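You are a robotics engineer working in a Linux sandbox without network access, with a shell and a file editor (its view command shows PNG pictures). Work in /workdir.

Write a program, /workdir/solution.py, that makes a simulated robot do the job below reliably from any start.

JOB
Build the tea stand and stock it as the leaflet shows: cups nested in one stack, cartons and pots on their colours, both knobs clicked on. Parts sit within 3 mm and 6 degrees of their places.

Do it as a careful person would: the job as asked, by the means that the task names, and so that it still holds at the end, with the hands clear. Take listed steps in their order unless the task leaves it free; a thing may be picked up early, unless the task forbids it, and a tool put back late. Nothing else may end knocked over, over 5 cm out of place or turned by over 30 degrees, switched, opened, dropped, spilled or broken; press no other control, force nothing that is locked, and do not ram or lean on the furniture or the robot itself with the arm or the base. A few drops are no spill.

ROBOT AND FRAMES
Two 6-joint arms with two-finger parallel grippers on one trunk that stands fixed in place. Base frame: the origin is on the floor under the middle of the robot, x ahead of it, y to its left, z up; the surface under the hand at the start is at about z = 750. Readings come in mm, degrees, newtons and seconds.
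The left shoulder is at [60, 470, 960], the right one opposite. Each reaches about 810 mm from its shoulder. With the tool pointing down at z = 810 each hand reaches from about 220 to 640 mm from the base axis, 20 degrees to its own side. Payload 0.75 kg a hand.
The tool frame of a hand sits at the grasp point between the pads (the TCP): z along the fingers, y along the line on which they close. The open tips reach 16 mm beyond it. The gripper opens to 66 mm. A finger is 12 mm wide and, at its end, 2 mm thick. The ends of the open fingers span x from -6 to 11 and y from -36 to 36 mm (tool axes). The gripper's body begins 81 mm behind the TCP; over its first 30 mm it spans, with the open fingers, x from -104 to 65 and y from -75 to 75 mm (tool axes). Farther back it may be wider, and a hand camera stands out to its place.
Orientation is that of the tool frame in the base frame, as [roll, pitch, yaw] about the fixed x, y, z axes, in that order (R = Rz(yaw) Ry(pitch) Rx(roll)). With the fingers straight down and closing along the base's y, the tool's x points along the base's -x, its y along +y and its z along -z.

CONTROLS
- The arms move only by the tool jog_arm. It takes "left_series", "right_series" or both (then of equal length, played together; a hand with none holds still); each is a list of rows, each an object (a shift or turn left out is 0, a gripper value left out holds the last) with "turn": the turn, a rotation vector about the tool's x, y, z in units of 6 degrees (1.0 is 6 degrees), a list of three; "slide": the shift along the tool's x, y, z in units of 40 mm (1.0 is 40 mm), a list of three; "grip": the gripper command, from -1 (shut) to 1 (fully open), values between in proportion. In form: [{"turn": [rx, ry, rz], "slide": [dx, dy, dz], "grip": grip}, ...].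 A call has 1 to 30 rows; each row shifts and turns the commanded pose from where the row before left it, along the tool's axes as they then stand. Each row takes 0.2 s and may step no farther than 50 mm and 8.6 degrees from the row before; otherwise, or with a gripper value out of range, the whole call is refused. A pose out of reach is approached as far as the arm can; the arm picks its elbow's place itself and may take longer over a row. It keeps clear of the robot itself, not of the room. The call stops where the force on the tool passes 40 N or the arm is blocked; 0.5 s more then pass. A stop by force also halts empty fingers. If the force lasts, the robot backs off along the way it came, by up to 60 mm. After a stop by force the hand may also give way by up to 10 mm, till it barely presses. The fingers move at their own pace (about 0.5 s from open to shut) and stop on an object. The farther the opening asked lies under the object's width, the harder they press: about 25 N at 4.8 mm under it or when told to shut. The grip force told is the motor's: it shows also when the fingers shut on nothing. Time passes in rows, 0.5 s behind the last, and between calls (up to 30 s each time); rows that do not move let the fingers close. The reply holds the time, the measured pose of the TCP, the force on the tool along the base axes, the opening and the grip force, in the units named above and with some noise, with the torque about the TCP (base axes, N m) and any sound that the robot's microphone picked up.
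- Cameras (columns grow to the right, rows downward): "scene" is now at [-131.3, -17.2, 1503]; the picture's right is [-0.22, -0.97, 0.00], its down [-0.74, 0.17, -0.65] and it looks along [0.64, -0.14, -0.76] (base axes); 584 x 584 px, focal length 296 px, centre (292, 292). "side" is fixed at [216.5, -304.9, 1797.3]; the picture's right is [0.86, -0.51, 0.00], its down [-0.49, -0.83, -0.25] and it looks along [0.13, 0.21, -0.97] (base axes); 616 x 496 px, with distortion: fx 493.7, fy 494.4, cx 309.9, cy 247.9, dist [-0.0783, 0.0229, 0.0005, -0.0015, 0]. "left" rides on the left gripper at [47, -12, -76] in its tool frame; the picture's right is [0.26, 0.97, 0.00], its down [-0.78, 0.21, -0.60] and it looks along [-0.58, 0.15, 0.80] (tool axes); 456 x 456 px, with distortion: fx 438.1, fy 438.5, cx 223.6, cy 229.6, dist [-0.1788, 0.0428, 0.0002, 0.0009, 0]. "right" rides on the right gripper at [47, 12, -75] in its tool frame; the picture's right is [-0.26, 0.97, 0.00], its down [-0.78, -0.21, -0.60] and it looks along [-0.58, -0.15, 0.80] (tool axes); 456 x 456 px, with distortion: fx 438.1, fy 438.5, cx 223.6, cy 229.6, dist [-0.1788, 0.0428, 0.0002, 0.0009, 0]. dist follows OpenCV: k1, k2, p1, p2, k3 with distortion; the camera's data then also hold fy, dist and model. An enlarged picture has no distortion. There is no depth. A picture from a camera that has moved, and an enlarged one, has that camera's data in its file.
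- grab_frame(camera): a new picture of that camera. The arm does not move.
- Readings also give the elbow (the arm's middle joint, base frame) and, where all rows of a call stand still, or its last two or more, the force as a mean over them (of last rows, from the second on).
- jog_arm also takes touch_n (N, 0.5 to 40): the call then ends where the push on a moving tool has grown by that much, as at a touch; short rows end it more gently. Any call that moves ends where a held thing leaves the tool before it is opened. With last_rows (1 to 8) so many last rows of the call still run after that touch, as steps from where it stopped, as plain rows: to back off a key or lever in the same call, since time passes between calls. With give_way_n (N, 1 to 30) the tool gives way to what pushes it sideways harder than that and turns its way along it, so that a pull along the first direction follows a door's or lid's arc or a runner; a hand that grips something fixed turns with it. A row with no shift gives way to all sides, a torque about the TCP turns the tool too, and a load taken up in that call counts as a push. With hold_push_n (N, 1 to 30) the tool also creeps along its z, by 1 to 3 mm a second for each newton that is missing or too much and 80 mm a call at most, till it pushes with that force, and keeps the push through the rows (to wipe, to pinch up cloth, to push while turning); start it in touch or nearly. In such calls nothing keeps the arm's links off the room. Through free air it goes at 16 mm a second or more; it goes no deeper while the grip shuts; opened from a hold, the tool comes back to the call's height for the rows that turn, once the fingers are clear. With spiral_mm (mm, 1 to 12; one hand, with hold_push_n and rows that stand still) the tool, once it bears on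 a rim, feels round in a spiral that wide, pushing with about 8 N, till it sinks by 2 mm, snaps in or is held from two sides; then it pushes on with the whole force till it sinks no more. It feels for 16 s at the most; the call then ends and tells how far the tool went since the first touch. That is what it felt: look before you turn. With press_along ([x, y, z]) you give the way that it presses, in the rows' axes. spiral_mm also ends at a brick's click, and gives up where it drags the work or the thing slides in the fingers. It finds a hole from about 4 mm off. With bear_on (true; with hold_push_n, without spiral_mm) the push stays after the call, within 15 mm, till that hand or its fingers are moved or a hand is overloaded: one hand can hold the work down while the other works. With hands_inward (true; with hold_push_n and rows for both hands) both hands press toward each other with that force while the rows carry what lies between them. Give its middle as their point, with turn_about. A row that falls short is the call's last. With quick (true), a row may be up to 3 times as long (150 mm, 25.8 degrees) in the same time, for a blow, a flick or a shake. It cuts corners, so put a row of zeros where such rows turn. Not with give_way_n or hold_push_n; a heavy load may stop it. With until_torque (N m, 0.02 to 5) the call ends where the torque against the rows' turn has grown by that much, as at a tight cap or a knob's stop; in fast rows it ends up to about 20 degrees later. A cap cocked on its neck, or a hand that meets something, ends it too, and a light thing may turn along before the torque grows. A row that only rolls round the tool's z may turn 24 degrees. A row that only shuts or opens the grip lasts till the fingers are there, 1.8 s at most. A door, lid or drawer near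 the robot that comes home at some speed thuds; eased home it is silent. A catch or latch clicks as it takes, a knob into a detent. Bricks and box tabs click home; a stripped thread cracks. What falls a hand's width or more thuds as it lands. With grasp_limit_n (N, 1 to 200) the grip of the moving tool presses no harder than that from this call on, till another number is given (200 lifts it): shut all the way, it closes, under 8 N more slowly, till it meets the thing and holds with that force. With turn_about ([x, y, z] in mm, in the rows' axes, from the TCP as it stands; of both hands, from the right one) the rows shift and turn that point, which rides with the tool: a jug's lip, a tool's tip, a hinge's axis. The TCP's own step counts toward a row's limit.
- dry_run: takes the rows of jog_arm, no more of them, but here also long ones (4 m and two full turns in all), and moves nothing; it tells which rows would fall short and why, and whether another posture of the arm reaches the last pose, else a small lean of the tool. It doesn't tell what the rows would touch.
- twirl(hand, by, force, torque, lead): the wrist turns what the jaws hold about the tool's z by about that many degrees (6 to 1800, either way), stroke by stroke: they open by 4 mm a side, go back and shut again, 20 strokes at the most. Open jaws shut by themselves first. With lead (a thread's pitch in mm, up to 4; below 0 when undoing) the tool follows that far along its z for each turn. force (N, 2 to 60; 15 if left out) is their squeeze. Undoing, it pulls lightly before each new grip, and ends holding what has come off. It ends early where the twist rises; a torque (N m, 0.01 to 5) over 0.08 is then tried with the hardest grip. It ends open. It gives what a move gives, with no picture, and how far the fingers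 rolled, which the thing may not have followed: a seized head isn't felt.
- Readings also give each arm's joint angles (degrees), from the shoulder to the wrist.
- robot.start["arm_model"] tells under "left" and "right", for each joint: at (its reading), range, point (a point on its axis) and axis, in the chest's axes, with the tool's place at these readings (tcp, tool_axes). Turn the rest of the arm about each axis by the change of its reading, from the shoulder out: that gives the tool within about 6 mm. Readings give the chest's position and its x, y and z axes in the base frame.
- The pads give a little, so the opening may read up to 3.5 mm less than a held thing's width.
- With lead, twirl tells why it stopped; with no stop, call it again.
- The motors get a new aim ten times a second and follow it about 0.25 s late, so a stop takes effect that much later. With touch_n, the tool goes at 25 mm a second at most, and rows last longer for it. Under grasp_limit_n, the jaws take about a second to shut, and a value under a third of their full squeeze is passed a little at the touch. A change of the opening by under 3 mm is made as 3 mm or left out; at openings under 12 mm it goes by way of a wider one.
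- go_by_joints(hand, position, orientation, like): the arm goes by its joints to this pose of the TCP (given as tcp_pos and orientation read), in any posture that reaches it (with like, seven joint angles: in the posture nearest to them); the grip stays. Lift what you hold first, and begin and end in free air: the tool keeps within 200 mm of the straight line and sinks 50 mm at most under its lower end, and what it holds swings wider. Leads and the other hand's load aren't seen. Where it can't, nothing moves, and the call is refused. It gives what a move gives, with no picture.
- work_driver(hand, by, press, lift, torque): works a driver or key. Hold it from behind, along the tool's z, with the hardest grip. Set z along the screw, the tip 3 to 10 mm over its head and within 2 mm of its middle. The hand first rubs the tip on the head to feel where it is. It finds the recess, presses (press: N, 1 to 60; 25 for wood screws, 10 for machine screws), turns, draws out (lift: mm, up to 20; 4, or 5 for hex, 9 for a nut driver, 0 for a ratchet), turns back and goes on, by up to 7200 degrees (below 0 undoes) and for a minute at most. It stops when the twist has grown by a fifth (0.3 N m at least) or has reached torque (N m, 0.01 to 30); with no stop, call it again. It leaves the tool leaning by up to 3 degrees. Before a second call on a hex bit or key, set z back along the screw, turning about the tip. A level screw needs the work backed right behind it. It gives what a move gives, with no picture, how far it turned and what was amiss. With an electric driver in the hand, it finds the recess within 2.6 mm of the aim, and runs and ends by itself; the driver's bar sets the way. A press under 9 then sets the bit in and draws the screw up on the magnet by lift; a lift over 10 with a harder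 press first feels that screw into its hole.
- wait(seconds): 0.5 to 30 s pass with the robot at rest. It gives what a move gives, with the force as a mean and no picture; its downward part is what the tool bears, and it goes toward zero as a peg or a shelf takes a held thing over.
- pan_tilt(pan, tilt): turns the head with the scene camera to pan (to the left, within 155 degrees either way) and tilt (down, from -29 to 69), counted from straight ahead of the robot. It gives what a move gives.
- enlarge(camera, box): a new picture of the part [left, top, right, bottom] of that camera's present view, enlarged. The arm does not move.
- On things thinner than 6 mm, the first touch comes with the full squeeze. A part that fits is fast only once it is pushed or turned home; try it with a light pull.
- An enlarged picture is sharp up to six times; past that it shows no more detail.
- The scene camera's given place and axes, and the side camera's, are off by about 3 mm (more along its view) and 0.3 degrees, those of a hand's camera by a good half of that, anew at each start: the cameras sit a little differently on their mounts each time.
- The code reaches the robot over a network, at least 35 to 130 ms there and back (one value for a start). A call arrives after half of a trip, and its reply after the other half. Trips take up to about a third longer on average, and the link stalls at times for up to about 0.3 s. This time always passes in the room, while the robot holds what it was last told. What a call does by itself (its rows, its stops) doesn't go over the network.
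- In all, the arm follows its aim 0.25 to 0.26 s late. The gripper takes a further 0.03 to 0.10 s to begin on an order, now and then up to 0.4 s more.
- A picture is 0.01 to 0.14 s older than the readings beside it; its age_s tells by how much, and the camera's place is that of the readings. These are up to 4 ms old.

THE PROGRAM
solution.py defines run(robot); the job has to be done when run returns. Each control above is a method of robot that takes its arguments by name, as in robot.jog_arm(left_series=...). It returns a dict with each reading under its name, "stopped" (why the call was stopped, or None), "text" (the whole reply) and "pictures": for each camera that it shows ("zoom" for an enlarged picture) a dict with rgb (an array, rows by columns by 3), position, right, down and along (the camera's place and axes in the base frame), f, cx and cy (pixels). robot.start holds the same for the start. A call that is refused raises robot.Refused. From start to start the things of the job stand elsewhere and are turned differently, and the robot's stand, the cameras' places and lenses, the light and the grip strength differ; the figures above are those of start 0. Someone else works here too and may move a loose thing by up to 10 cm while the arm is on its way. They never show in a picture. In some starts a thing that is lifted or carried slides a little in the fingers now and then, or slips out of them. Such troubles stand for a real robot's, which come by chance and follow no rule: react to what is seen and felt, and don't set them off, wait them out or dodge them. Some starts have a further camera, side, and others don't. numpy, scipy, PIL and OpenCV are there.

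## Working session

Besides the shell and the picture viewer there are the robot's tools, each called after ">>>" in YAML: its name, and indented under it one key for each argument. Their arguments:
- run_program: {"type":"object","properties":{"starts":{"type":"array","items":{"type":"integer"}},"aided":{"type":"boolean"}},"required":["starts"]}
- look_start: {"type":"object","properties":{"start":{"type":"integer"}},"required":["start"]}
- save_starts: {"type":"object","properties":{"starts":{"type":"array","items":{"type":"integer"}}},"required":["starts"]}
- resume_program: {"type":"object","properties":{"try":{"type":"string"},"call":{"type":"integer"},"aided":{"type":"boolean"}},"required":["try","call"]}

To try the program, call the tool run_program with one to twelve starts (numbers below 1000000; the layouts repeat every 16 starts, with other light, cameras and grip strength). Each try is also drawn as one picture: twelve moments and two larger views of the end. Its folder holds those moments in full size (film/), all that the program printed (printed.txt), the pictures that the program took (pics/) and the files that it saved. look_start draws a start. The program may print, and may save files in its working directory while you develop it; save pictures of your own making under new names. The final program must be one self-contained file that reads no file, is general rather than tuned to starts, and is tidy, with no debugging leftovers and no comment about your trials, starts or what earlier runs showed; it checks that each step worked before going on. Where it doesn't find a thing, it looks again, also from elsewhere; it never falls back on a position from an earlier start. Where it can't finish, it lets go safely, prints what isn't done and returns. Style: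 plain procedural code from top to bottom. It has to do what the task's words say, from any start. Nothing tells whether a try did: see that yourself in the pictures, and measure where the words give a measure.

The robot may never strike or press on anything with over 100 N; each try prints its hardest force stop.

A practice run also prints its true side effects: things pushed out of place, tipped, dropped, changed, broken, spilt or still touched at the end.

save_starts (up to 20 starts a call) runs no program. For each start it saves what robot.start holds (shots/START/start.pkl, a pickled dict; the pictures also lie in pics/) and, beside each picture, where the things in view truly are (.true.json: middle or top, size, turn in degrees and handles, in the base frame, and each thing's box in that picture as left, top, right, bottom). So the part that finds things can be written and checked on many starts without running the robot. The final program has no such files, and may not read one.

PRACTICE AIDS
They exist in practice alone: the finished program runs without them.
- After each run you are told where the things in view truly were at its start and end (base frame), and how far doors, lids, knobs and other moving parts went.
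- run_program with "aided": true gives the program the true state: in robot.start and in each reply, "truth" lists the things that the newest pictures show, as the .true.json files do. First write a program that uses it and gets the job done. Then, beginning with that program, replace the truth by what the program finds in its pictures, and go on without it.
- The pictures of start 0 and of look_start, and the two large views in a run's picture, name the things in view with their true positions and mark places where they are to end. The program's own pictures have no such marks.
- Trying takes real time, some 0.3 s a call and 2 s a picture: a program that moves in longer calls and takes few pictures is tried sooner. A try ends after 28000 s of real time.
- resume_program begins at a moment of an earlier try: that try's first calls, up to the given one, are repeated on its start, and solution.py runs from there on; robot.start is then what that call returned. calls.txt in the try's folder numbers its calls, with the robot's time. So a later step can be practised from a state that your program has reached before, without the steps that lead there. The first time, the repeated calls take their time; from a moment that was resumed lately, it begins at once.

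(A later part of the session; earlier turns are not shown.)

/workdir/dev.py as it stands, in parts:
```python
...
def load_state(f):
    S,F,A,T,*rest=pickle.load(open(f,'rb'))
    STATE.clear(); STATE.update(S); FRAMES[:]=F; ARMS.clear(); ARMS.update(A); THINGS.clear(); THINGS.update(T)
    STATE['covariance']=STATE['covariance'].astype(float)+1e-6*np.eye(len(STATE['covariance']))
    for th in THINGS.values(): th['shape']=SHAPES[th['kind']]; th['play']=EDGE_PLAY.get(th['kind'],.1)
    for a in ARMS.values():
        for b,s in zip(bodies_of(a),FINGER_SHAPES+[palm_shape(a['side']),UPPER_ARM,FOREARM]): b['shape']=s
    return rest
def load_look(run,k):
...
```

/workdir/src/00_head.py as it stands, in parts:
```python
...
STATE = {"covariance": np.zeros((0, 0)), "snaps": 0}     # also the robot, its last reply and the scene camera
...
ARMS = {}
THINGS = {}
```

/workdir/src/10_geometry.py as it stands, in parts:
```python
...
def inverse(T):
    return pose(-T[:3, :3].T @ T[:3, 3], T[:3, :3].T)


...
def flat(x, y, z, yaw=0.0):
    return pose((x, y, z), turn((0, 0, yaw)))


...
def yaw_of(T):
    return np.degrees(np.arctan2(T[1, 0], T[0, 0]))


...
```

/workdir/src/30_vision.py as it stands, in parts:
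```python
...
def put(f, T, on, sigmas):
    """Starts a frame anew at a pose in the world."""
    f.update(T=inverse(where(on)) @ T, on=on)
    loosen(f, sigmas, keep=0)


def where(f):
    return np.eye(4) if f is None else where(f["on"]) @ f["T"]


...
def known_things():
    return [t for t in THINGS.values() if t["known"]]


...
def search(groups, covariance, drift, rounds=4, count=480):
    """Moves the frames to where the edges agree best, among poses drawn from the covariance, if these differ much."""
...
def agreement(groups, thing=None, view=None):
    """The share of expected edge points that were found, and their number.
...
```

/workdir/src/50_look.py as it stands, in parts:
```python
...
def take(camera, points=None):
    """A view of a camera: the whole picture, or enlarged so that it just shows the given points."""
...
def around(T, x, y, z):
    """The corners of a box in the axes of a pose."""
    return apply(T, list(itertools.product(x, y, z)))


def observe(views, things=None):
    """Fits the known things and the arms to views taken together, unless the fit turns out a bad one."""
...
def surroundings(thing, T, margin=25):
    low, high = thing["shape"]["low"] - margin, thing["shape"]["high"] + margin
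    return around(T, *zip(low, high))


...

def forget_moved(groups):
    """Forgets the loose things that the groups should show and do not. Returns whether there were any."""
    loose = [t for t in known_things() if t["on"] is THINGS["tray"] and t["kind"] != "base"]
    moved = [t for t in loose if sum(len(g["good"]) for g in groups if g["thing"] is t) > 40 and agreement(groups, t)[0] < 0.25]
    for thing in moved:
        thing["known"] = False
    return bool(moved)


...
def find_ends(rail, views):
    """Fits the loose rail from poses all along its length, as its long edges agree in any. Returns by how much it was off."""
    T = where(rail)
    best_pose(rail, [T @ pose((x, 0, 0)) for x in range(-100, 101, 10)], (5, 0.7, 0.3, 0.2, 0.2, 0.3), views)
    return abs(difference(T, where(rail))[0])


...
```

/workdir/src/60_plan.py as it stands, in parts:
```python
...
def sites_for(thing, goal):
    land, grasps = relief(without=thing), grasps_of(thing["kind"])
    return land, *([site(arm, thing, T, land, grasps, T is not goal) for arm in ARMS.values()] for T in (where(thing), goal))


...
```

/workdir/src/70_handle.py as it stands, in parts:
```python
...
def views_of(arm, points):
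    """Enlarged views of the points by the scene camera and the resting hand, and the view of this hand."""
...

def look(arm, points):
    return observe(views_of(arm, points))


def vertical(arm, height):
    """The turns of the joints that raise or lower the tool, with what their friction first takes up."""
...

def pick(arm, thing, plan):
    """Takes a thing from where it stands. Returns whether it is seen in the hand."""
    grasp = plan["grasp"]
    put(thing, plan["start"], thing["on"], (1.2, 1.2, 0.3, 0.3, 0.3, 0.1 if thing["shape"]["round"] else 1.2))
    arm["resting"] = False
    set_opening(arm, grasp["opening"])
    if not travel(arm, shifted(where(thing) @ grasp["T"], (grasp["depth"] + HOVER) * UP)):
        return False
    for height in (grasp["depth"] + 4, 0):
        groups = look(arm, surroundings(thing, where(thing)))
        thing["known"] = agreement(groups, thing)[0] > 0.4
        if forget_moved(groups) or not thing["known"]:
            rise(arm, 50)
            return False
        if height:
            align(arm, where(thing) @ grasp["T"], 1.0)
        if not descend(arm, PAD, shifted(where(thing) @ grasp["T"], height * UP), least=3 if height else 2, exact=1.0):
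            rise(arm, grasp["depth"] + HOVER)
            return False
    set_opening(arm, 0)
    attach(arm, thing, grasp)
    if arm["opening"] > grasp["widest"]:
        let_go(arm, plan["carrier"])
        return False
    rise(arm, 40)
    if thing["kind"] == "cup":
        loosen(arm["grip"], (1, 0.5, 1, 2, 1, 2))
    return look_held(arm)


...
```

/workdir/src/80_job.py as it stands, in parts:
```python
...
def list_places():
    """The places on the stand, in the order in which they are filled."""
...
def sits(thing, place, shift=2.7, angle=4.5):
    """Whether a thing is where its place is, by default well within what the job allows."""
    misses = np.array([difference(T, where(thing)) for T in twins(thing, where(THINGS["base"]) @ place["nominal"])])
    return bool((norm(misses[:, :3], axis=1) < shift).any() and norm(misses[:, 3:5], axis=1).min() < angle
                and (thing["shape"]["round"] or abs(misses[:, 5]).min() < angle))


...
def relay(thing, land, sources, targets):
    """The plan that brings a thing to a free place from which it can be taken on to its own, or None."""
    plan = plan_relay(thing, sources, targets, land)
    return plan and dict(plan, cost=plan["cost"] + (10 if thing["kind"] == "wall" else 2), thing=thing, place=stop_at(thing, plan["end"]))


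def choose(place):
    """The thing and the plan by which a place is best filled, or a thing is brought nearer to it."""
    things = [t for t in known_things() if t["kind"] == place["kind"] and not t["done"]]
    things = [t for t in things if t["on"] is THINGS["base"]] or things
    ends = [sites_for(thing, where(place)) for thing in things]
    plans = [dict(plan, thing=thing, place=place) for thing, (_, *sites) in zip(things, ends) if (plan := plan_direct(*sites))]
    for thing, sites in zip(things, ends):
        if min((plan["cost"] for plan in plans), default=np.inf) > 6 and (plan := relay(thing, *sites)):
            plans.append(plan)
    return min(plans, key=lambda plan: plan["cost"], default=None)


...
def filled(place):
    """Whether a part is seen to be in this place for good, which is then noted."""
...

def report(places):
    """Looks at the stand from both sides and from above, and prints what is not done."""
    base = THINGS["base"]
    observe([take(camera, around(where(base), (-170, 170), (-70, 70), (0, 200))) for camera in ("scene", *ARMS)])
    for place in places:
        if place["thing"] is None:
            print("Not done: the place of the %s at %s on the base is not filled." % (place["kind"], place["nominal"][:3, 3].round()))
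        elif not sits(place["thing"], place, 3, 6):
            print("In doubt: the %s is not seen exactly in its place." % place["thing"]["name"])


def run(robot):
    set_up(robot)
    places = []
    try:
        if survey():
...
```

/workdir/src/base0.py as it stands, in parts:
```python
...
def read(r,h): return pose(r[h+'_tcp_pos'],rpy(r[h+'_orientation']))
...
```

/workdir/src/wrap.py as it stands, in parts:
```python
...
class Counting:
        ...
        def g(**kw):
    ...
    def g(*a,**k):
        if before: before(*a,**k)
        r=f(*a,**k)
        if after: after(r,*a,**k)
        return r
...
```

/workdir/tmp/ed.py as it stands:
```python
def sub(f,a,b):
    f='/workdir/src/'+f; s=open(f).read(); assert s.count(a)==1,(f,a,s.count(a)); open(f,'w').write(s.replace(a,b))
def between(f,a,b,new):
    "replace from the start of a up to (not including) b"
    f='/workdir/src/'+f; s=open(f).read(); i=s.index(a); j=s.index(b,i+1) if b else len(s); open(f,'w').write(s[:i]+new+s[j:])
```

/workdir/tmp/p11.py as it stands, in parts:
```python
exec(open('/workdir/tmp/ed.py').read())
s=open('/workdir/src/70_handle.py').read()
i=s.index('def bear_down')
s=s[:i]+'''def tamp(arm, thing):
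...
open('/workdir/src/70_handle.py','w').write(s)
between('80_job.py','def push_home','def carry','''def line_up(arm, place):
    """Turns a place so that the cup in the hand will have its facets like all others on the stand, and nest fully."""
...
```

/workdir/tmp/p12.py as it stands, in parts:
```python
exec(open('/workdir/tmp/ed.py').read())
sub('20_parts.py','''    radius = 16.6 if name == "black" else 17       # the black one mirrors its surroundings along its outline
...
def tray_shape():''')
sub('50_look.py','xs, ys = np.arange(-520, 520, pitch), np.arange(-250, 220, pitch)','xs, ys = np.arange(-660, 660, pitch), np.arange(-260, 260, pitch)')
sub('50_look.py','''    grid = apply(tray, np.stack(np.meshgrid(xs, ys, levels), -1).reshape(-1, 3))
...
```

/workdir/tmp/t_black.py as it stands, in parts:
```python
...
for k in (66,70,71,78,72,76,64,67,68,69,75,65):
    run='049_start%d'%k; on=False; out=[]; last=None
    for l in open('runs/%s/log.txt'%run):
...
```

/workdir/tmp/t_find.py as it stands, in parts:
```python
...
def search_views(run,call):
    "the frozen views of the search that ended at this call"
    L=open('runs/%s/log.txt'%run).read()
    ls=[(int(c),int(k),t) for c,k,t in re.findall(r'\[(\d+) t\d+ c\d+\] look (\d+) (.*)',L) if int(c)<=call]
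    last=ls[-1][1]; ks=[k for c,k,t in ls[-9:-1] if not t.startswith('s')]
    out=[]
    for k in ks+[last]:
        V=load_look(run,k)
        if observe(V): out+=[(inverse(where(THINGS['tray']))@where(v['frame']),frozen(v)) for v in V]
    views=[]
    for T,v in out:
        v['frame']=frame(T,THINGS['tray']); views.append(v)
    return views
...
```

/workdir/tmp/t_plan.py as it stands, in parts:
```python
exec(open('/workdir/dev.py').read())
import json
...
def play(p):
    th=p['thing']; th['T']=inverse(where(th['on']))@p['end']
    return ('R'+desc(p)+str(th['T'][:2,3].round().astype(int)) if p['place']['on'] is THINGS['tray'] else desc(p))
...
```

```bash
cd /workdir; export OMP_NUM_THREADS=1 OPENBLAS_NUM_THREADS=1; cat > tmp/p13.py <<'EOF'
exec(open('/workdir/tmp/ed.py').read())
sub('70_handle.py','''def look(arm, points):
    return observe(views_of(arm, points))


''','')
sub('70_handle.py','    look(arm, surroundings(thing, where(thing)))\n','    observe(views_of(arm, surroundings(thing, where(thing))))\n')
sub('70_handle.py','''def pick(arm, thing, plan):''','''def still_there(arm, thing):
    """Looks at a thing that is to be taken. Returns whether it and all near it stand about where they were believed to."""
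    views = views_of(arm, surroundings(thing, where(thing)))
    groups = observe(views)
    share = agreement(groups, thing)[0]
    thing["known"] = share > 0.4
    moved = forget_moved(groups)
    if thing["kind"] == "rail" and thing["on"] is THINGS["tray"] and share < 0.8 and find_ends(thing, views) > 8:
        return False
    return thing["known"] and not moved


def pick(arm, thing, plan):''')
sub('70_handle.py','''        groups = look(arm, surroundings(thing, where(thing)))
        thing["known"] = agreement(groups, thing)[0] > 0.4
        if forget_moved(groups) or not thing["known"]:
''','''        if not still_there(arm, thing):
''')
between('80_job.py','def report','def run','''def report(places):
    """Looks afresh at the stand from both sides and from above, and prints what is not done."""
    base = THINGS["base"]
    for place in places:
        if place["thing"]:
            put(place["thing"], where(base) @ place["nominal"], base, np.ones(6))
    groups = observe([take(camera, around(where(base), (-170, 170), (-70, 70), (0, 200))) for camera in ("scene", *ARMS)])
    for place in places:
        if place["thing"] is None:
            print("Not done: the place of the %s at %s on the base is not filled." % (place["kind"], place["nominal"][:3, 3].round()))
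        elif absent(groups, place["thing"]) or not sits(place["thing"], place, 3, 6):
            print("In doubt: the %s is not seen exactly in its place." % place["thing"]["name"])


''')
between('50_look.py','def forget_moved','    for thing in moved:','''def absent(groups, thing):
    """Whether the groups should show a thing clearly, and do not."""
    return sum(len(g["good"]) for g in groups if g["thing"] is thing) > 40 and agreement(groups, thing)[0] < 0.25


def forget_moved(groups):
    """Forgets the loose things that are absent from their places. Returns whether there were any."""
    moved = [t for t in known_things() if t["on"] is THINGS["tray"] and t["kind"] != "base" and absent(groups, t)]
''')
EOF
python tmp/p13.py; grep -n "look(" src/[0-9]*.py src/wrap.py | head; cat > tmp/t_rep.py <<'EOF'
exec(open('/workdir/dev.py').read())
import re
for k in (66,70,71,78,72,76,64,67,68,69,75,65):
    run='049_start%d'%k; n=int(re.findall(r'\] look (\d+)',open('runs/%s/log.txt'%run).read())[-1])
    V=load_look(run,n); places=STATE['places']; new=list_places()
    for o,p in zip(places,new): o['nominal']=p['nominal']
    it=iter(V); take=lambda *a:next(it)
    report(places)
    print(k,' '.join('%s%.1f'%(p['kind'][0],norm(p['thing']['T'][:3,3]-p['nominal'][:3,3])) for p in places if p['thing']))
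EOF
python tmp/t_rep.py; sed -i 's/default=np.inf) > 6 and/default=np.inf) > 4 and/' src/80_job.py; (python tmp/t_plan.py 0 1 4 12 > tmp/pa2.txt &  python tmp/t_plan.py 11 15 10 13 > tmp/pb2.txt; wait); cat tmp/pa2.txt tmp/pb2.txt; grep -hE '^(0|1|4|11|15|10|13) ' tmp/pa.txt tmp/pb.txt | cut -d' ' -f1-16
```

```text
66 w1.3 w0.9 d1.1 d0.5 g0.6 r0.3 y1.7 w0.4 b1.3 c0.7 c0.9 c0.6 c0.8 c0.8 p0.6 p0.9 r1.5 k1.5 k2.2
70 w1.2 w1.1 d1.4 d0.8 g0.6 r0.2 y0.7 w0.7 b1.1 c0.7 c0.5 c0.5 c0.6 c0.4 p0.5 p0.9 r1.2 k0.5 k0.8
71 w1.8 w1.2 d2.2 d0.8 g2.5 r0.9 y1.5 w1.1 b1.1 c0.4 c1.0 c0.5 c0.6 c0.8 p2.3 p0.5 r1.5 k1.0 k1.9
78 w1.3 w0.8 d1.2 d1.2 g0.8 r0.1 y0.9 w0.4 b1.3 c0.5 c0.9 c0.9 c0.6 c1.0 p1.1 p0.9 r0.5 k0.4 k0.5
Not done: the place of the rail at [  0.   0. 161.] on the base is not filled.
Not done: the place of the knob at [135.   0. 171.] on the base is not filled.
Not done: the place of the knob at [-135.    0.  171.] on the base is not filled.
72 w0.6 w0.2 d0.5 d0.3 g0.6 r1.0 y0.3 w0.7 b0.7 c0.6 c0.6 c0.6 c0.5 c0.5 p1.1 p0.9
76 w0.4 w0.8 d0.4 d0.9 y0.9 r0.4 g0.7 b1.4 w0.7 c0.5 c0.5 c0.6 c0.7 c0.5 p0.8 p0.6 r1.0 k1.5 k1.6
64 w0.6 w0.8 d0.9 d0.9 g0.6 r0.9 y1.3 w0.4 b1.1 c0.7 c0.5 c0.7 c0.7 c0.8 p0.7 p0.7 r1.0 k1.1 k0.5
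67 w2.0 w0.5 d1.9 d0.7 g2.1 r0.8 y1.1 w0.5 b1.1 c0.1 c1.2 c0.7 c0.3 c0.7 p1.9 p0.5 r0.8 k0.5 k0.7
68 w0.5 w1.9 d2.3 d0.3 g1.0 r0.4 y0.9 w0.7 b0.7 c0.8 c0.5 c0.8 c0.7 c0.6 p2.3 p0.6 r1.0 k0.7 k2.2
69 w1.2 w0.9 d1.5 d1.4 g0.6 r0.8 y1.2 w0.5 b1.3 c0.5 c0.9 c1.1 c0.8 c1.0 p1.1 p1.0 r1.0 k0.6 k0.8
75 w0.8 w0.6 d0.6 d0.7 g0.6 r0.9 y0.8 w0.7 b0.8 c0.6 c0.5 c0.8 c0.2 c0.6 p0.9 p0.6 r0.6 k0.6 k0.7
65 w1.3 w1.1 d1.8 d0.6 g1.7 r0.6 y1.3 w0.4 b1.1 c0.2 c0.3 c0.5 c0.4 c0.4 p1.9 p0.6 r0.8 k1.0 k1.6
0 15 park:Rr4.5@0,10/22[495 -40] wall:r0.0@0,42/0 wall:r0.2@0,42/0 divi:r1.8@16,57/22 divi:Rr4.5@-45,57/23[ 110 -146]r0.0@0,50/0 gree:r1.6@0,69/30 red:r0.9@0,69/8 yell:r1.1@0,69/8 whit:r0.6@0,56/0 blac:r0.4@0,56/15 cup:l0.4@0,58/23 cup:r0.5@0,58/7 cup:r1.0@0,58/23 cup:l1.2@0,58/31 cup:l1.3@0,58/31 pane:r1.7@-34,78/23 pane:r0.0@0,118/0 rail:r0.8@0,10/0 knob:Rl4.4@0,13/30[ -45 -120]r0.9@0,13/0 knob:l1.9@0,15/30
1 10 park:Rr18.0@-110,7/31[450 120] wall:r7.1@-68,42/45 wall:r0.5@0,42/30 divi:Rr4.2@-45,50/23[-110 -146]r1.4@0,50/52 divi:Rr3.8@-45,57/23[-110 -146]r0.3@0,50/30 gree:Rr5.3@0,63/15[  45 -120]r3.1@0,69/60 red:r2.3@0,69/52 yell:r4.8@0,73/45 whit:r0.8@0,56/22 blac:r0.5@0,56/23 cup:l0.4@0,58/23 cup:l1.2@0,58/31 cup:l1.2@0,58/31 cup:l1.3@0,58/31 cup:l1.3@0,58/31 pane:Rr3.2@-12,116/30[-110 -146]l0.8@34,78/30 pane:r0.1@-12,116/15 rail:r3.9@55,10/38 knob:Rl4.6@0,13/38[ -45 -120]r1.1@0,13/15
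4 16 park:Rl12.6@70,7/37[-450  120] wall:l2.8@-95,42/30 wall:l0.3@-22,42/23 divi:Rr3.6@-32,57/30[-110 -146]l0.3@0,50/30 divi:r4.0@-32,57/30 gree:Rr5.5@-14,63/8[  45 -120]l3.1@0,73/38 red:Rr4.3@0,63/0[540  80]r2.3@0,69/52 yell:Rr5.7@0,63/0[ 495 -160]r3.7@0,73/45 whit:r0.8@0,56/30 blac:r0.5@0,56/23 cup:l0.0@0,58/10 cup:l0.5@0,58/7 cup:l0.5@0,58/7 cup:l0.6@0,58/10 cup:l0.6@0,58/10 pane:Rr3.2@-12,116/30[ 110 -146]l0.8@-34,78/38 pane:r0.1@0,118/23 rail:l2.7@40,10/38 knob:Rl4.4@0,13/23[  45 -120]r1.0@0,13/15 knob:l1.4@0,13/23
12 15 park:Rr10.6@-55,7/31[450 120] wall:r1.6@-68,42/30 wall:r0.3@0,42/15 divi:r2.6@-32,57/30 divi:Rr3.7@-45,57/23[-110 -146]r0.2@0,50/23 yell:r2.4@0,69/38 red:r1.5@0,69/38 gree:r2.7@0,69/30 blac:r1.5@0,63/45 whit:Rr5.5@0,56/0[   0 -120]l3.5@0,63/45 cup:r2.1@0,58/45 cup:Rl2.5@0,58/7[ -45 -120]r0.5@0,58/7 cup:Rl2.5@0,58/7[ -45 -120]r0.5@0,58/7 cup:Rl2.5@0,58/7[ -45 -120]r0.5@0,58/7 cup:Rl2.5@0,58/7[ -45 -120]r0.5@0,58/7 pane:Rr2.7@-12,116/30[-110 -146]l0.3@0,118/30 pane:r0.7@-23,98/15 rail:r2.3@20,10/38 knob:Rl4.4@0,13/23[ -45 -120]r1.0@0,13/15 knob:l1.5@0,13/30
11 12 park:Rl6.8@0,7/31[-495    0] wall:l0.3@-22,42/23 wall:l0.2@0,42/0 divi:Rr3.5@-45,57/30[-110 -146]l0.1@0,50/8 divi:r4.1@-32,57/30 gree:Rr3.3@0,63/8[  45 -120]l1.1@0,69/15 red:r2.1@0,69/52 yell:r4.2@0,73/38 whit:r0.7@0,56/23 blac:r0.5@0,56/23 cup:l0.0@0,58/7 cup:l0.4@0,58/7 cup:l0.4@0,58/7 cup:l0.4@0,58/7 cup:l0.4@0,58/7 pane:Rr3.1@-12,116/30[ 110 -146]l0.7@-12,116/23 pane:r0.1@0,118/23 rail:l1.4@0,10/22 knob:l1.7@0,13/45
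15 23 park:Rl11.9@70,7/31[-495  -40] wall:l1.8@-68,42/38 wall:l0.2@0,42/23 divi:Rr3.1@-45,50/23[-110 -146]l0.2@0,50/23 divi:r4.3@-32,57/30 gree:Rr4.7@0,63/15[ 495 -160]r2.5@0,69/52 red:r1.7@0,69/45 yell:r3.4@0,69/38 whit:r0.7@0,56/23 blac:r0.4@0,56/15 cup:l0.0@0,58/7 cup:l0.5@0,58/7 cup:l0.5@0,58/7 cup:l0.5@0,58/7 cup:l0.5@0,58/7 pane:Rr3.2@-12,116/30[ 110 -146]l0.7@-12,116/30 pane:r0.1@-12,116/15 rail:l3.4@0,10/45 knob:Rl4.3@0,13/23[  45 -120]r1.0@0,13/15
10 11 park:Rr7.5@40,7/26[450 -40] wall:r0.8@-22,42/38 wall:r0.1@0,42/8 divi:r1.8@-16,50/30 divi:Rr3.6@-45,57/23[-110 -146]r0.1@0,50/15 gree:r3.3@0,69/30 red:Rr3.2@0,63/15[ 540 -160]r1.1@0,69/30 yell:r1.6@0,69/23 whit:r0.6@0,56/8 blac:r0.4@0,56/7 cup:l0.6@0,58/31 cup:l1.2@0,58/31 cup:l1.3@0,58/31 cup:l1.3@0,58/31 cup:l1.3@0,58/31 pane:r2.6@34,78/68 pane:r0.0@0,118/8 rail:r1.6@0,10/30 knob:Rl4.6@0,13/38[ -45 -120]r1.0@0,13/0 knob:l2.1@0,15/38
13 14 park:Rr10.9@-70,7/31[450 120] wall:r2.3@-68,42/30 wall:r0.3@0,42/23 divi:Rr4.3@45,50/15[ 110 -146]l1.1@0,50/45 divi:r4.1@-32,57/30 gree:Rr4.5@14,63/15[495   0]r2.0@0,69/45 red:r1.5@0,69/45 yell:r2.7@0,73/30 whit:r0.7@0,56/23 blac:r0.4@0,56/15 cup:l0.2@0,58/16 cup:l0.7@0,58/16 cup:l0.8@0,58/16 cup:l0.9@0,58/16 cup:l1.0@0,58/23 pane:Rr3.1@-12,116/30[-110 -146]l0.7@-12,116/23 pane:r0.1@0,118/15 rail:r2.5@20,10/38 knob:Rl4.5@0,13/30[ -45 -120]r1.0@0,13/15 knob:l1.7@0,13/23
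0 13 park:Rr4.5@0,10/22[495 -40] wall:r0.0@0,42/0 wall:r0.2@0,42/0 divi:r1.8@16,57/22 divi:r5.3@-45,57/15 gree:r1.6@0,69/30 red:r0.9@0,69/8 yell:r1.1@0,69/8 whit:r0.6@0,56/0 blac:r0.4@0,56/15 cup:l0.4@0,58/23 cup:r0.5@0,58/7 cup:r1.2@0,58/23
1 8 park:Rr18.0@-110,7/31[450 120] wall:r7.1@-68,42/45 wall:r0.5@0,42/30 divi:Rr4.2@-45,50/23[-110 -146]r1.4@0,50/52 divi:r4.0@-32,57/30 gree:Rr5.3@0,63/15[  45 -120]r3.1@0,69/60 red:r2.3@0,69/52 yell:r4.8@0,73/45 whit:r0.8@0,56/22
4 13 park:Rl12.6@70,7/37[-450  120] wall:l2.8@-95,42/30 wall:l0.3@-22,42/23 divi:Rr3.6@-32,57/30[-110 -146]l0.3@0,50/30 divi:r4.0@-32,57/30 gree:Rr5.5@-14,63/8[  45 -120]l3.1@0,73/38 red:Rr4.3@0,63/0[540 
10 10 park:Rr7.5@40,7/26[450 -40] wall:r0.8@-22,42/38 wall:r0.1@0,42/8 divi:r1.8@-16,50/30 divi:r4.7@-32,57/30 gree:r3.3@0,69/30 red:Rr3.2@0,63/15[ 540 -160]r1.1@0,69/30 yell:r1.6@0,69/23 whit:r0.6@0,56/8 blac:r0.4@0,56/7 cup:l0.6@0,58/31
11 8 park:Rl6.8@0,7/31[-495    0] wall:l0.3@-22,42/23 wall:l0.2@0,42/0 divi:Rr3.4@-45,50/15[110 -93]l0.3@0,50/23 divi:r4.1@-32,57/30 gree:r5.6@0,69/60 red:r2.1@0,69/52 yell:r4.2@0,73/38 whit:r0.7@0,56/23
13 10 park:Rr10.9@-70,7/31[450 120] wall:r2.3@-68,42/30 wall:r0.3@0,42/23 divi:r4.5@-16,57/45 divi:r4.1@-32,57/30 gree:Rr4.5@14,63/15[495   0]r2.0@0,69/45 red:r1.5@0,69/45 yell:r2.7@0,73/30 whit:r0.7@0,56/23 blac:r0.4@0,56/15
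15 23 park:Rl11.9@70,7/31[-495  -40] wall:l1.8@-68,42/38 wall:l0.2@0,42/23 divi:Rr3.1@-45,50/23[-110 -146]l0.2@0,50/23 divi:r4.3@-32,57/30 gree:r5.8@0,73/45 red:r1.7@0,69/45 yell:r3.4@0,69/38 whit:r0.7@0,56/23 blac:r0.4@0,56/15 cup:l0.0@0,58/7
```

```bash
cd /workdir; export OMP_NUM_THREADS=1 OPENBLAS_NUM_THREADS=1; sed -i 's/default=np.inf) > 4 and/default=np.inf) > (4 if thing["kind"] in CARTONS else 6) and/' src/80_job.py; ls -d runs/045* runs/048* | tr '\n' ' '; ls runs/045_start*/ | head -20; python - <<'EOF'
exec(open('/workdir/dev.py').read())
import re
for run in sorted(glob.glob('runs/049_*')):
    L=open(run+'/log.txt').read(); k=int(re.search(r'SEARCH.*?\] look (\d+)',L,re.S).group(1))
    load_state(run+'/s%03d.pkl'%k); tr=where(THINGS['tray'])
    print(run[5:],tr[:2,3].round(),round(yaw_of(tr)),ARMS['left']['shoulder'][:3,3],' '.join('%s(%d,%d,%d)'%(n[:1]+n[-1:],*THINGS[n]['T'][:2,3],yaw_of(THINGS[n]['T'])) for n in ('leaflet','base','white pot','black pot','knob 1','knob 2','green carton','red carton','yellow carton')))
EOF
```

```text
runs/045_start0 runs/045_start1 runs/045_start10 runs/045_start12 runs/045_start14 runs/045_start15 runs/045_start2 runs/045_start3 runs/045_start4 runs/045_start6 runs/045_start7 runs/045_start8 runs/048_start1 runs/048_start12 runs/048_start14 runs/048_start2 runs/048_start6 runs/048_start7 runs/048_start8 runs/048_start9 runs/045_start0/:
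calls.txt
film
film.png
joints.txt
leaf.jpg
log.txt
pics
printed.txt
s001.pkl
solution.py
v001.jpg

runs/045_start1/:
calls.txt
film
film.png
joints.txt
leaf.jpg
log.txt
049_start64 [ 469. -139.] -91 [ 59.9 470.1 960. ] lt(-26,206,91) be(0,0,0) wt(278,-137,0) bt(215,-148,0) k1(-196,70,0) k2(-236,109,0) gn(265,-71,89) rn(325,-71,89) yn(205,-53,-29)
049_start65 [566. -44.] -89 [ 59.71 470.02 959.9 ] lt(117,189,90) be(0,0,0) wt(341,-133,0) bt(245,-142,0) k1(-205,43,0) k2(-189,104,0) gn(267,-56,153) rn(325,-71,89) yn(205,-70,89)
049_start66 [ 484. -140.] -90 [ 59.9 470.  960. ] lt(70,191,87) be(0,0,0) wt(262,-173,0) bt(215,-148,0) k1(-251,162,0) k2(-261,26,0) gn(321,-147,58) rn(384,-132,87) yn(205,-70,89)
049_start67 [471.  13.] -90 [ 59.8 470.1 959.8] lt(89,195,96) be(0,0,0) wt(297,-136,0) bt(211,-169,0) k1(-222,36,0) k2(-258,104,0) gn(254,-52,96) rn(336,-57,115) yn(205,-70,89)
049_start68 [531.  11.] -90 [ 59.81 470.02 959.9 ] lt(-15,178,86) be(0,0,0) wt(298,-158,0) bt(199,-162,0) k1(-268,36,0) k2(-266,163,0) gn(265,-70,89) rn(332,-54,140) yn(202,-51,134)
049_start69 [ 513. -137.] -91 [ 60.2 470.  960. ] lt(73,184,91) be(0,0,0) wt(301,-148,0) bt(215,-148,0) k1(-256,84,0) k2(-255,154,0) gn(265,-71,89) rn(325,-71,89) yn(205,-70,89)
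049_start70 [480. -48.] -91 [ 60.  470.  960.1] lt(3,200,88) be(0,0,0) wt(319,-167,0) bt(215,-148,0) k1(-257,35,0) k2(-266,202,0) gn(16,-174,-1) rn(325,-70,89) yn(202,-53,82)
049_start71 [484. -43.] -90 [ 60.  470.1 960.3] lt(61,157,89) be(0,0,0) wt(349,-129,0) bt(215,-148,0) k1(-245,98,0) k2(-185,19,0) gn(265,-71,89) rn(325,-71,89) yn(205,-70,89)
049_start72 [464.  39.] -91 [ 59.8 470.  960.1] lt(55,194,85) be(0,0,0) wt(301,-147,0) bt(215,-148,0) k1(-185,45,0) k2(-263,228,0) gn(265,-70,89) rn(347,-73,72) yn(195,-98,13)
049_start75 [484.  61.] -90 [ 60.01 469.82 959.9 ] lt(-94,189,79) be(0,0,0) wt(346,-168,0) bt(215,-148,0) k1(-230,21,0) k2(-199,114,0) gn(265,-70,89) rn(325,-70,89) yn(205,-70,89)
049_start76 [537. -36.] -90 [ 59.9 470.  959.9] lt(39,189,90) be(16,0,-178) wt(287,-148,0) bt(215,-148,0) k1(-221,36,0) k2(-270,142,0) gn(28,-207,-4) rn(261,-64,62) yn(205,-70,89)
049_start78 [470. -88.] -91 [ 59.91 469.92 959.9 ] lt(-83,198,82) be(0,0,0) wt(349,-136,0) bt(226,-138,0) k1(-184,62,0) k2(-255,70,0) gn(265,-70,88) rn(332,-45,13) yn(205,-70,89)
```

```bash
cd /workdir; export OMP_NUM_THREADS=1 OPENBLAS_NUM_THREADS=1; cat > tmp/t_synth.py <<'EOF'
exec(open('/workdir/tmp/t_plan.py').read().split("if __name__")[0])
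import re
RUNS=sorted(glob.glob('runs/049_*'))
def synth(seed):
    rng=np.random.default_rng(seed); run=RUNS[seed%len(RUNS)]
    L=open(run+'/log.txt').read(); k=int(re.search(r'SEARCH.*?\] look (\d+)',L,re.S).group(1))
    load_state(run+'/s%03d.pkl'%k)
    x,y=rng.uniform(460,570),rng.uniform(-150,70); flip=rng.random()<.25
    THINGS['tray']['T']=flat(x,y,755,-90+rng.uniform(-1.5,1.5))
    THINGS['base']['T']=flat(rng.uniform(-20,20),rng.uniform(-5,5),0,180) if flip else np.eye(4)
    for t in THINGS.values(): t['done']=False
    return '%d %s (%d,%d)%s'%(seed,run[14:],x,y,' flip' if flip else '')
def plan_all(verbose=False):
    out=[]; places=list_places(); bad=[]
    rail=THINGS['rail']; p=relay(rail,*sites_for(rail,where(places[-3]))); out.append('park:'+(play(p) if p else 'NONE'))
    if not p: bad.append(out[-1])
    for place in places:
        txt=place['kind'][:4]+':'; worst=0
        for _ in range(4):
            p=choose(place)
            if p is None: txt+='NONE'; worst=99; break
            txt+=play(p); worst=max(worst,p['cost']-(0 if p['place'] is place else 2))
            if p['place'] is place: break
        else: txt+='LOOP'; worst=99
        th=p['thing'] if p else next(t for t in known_things() if t['kind']==place['kind'] and not t['done'])
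        if worst==99: th['T']=inverse(where(th['on']))@where(place)
        th['done']=True; out.append(txt)
        if worst>7: bad.append(txt)
    return out if verbose else bad
if __name__=='__main__':
    for seed in range(int(sys.argv[1]),int(sys.argv[2])):
        print(synth(seed),' '.join(plan_all()),flush=True)
EOF
(timeout 560 python tmp/t_synth.py 0 40 > tmp/sa.txt & timeout 560 python tmp/t_synth.py 40 80 > tmp/sb.txt; wait); cat tmp/sa.txt tmp/sb.txt | cut -c1-260
```

```text
0 64 (530,-90) flip 
1 65 (516,59) flip 
2 66 (488,-84) 
3 67 (469,-97) 
4 68 (563,-37) 
5 69 (548,27) yell:NONE
6 70 (519,-74) 
7 71 (528,47) 
8 72 (495,67) 
9 75 (555,-86) 
10 76 (565,-104) knob:NONE
11 78 (474,-40) 
12 64 (487,58) flip 
13 65 (555,38) 
14 66 (551,-70) 
15 67 (536,29) 
16 68 (522,-55) flip 
17 69 (552,-114) knob:l8.9@0,15/52
18 70 (503,7) 
19 71 (506,53) 
20 72 (490,-48) flip 
21 75 (545,-16) 
22 76 (500,-106) flip 
23 78 (536,-8) flip 
24 64 (496,-60) 
25 65 (477,-149) flip 
26 66 (514,-98) flip 
27 67 (536,-80) flip 
28 68 (553,44) 
29 69 (465,-38) 
30 70 (485,-55) flip 
31 71 (559,-135) 
32 72 (477,-24) 
33 75 (508,-24) 
34 76 (460,41) flip 
35 78 (497,-49) 
36 64 (479,-62) 
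37 65 (537,-4) flip 
38 66 (513,-95) 
40 68 (540,2) 
41 69 (564,18) flip park:NONE yell:Rr9.4@0,63/8[  45 -120]l7.2@0,73/45 gree:NONE rail:l13.0@140,7/37
42 70 (545,-53) knob:NONE
43 71 (531,-140) flip 
44 72 (473,-93) 
45 75 (523,-33) 
46 76 (559,-133) knob:NONE
47 78 (541,15) 
48 64 (502,-18) 
49 65 (499,-19) 
50 66 (546,33) 
51 67 (563,-82) 
52 68 (527,-23) 
53 69 (461,8) 
54 70 (484,-35) flip 
55 71 (551,41) flip 
56 72 (539,-146) knob:NONE
57 75 (535,-46) 
58 76 (493,43) flip 
59 78 (524,31) flip 
60 64 (495,-144) flip 
61 65 (501,19) 
62 66 (527,14) 
63 67 (521,68) flip 
64 68 (563,-34) flip 
65 69 (465,-35) 
66 70 (561,2) flip park:NONE wall:l8.4@-115,42/38 yell:Rr9.6@0,63/7[  45 -120]l7.5@0,73/45 gree:NONE rail:r15.6@140,7/43 knob:NONE
67 71 (505,-122) 
68 72 (513,36) 
69 75 (523,-34) 
70 76 (501,9) 
71 78 (487,-33) 
72 64 (552,-148) flip 
73 65 (514,-83) 
74 66 (558,-35) 
75 67 (483,-116) 
76 68 (548,66) 
77 69 (546,-28) flip 
78 70 (506,51) 
79 71 (561,-134) 
```

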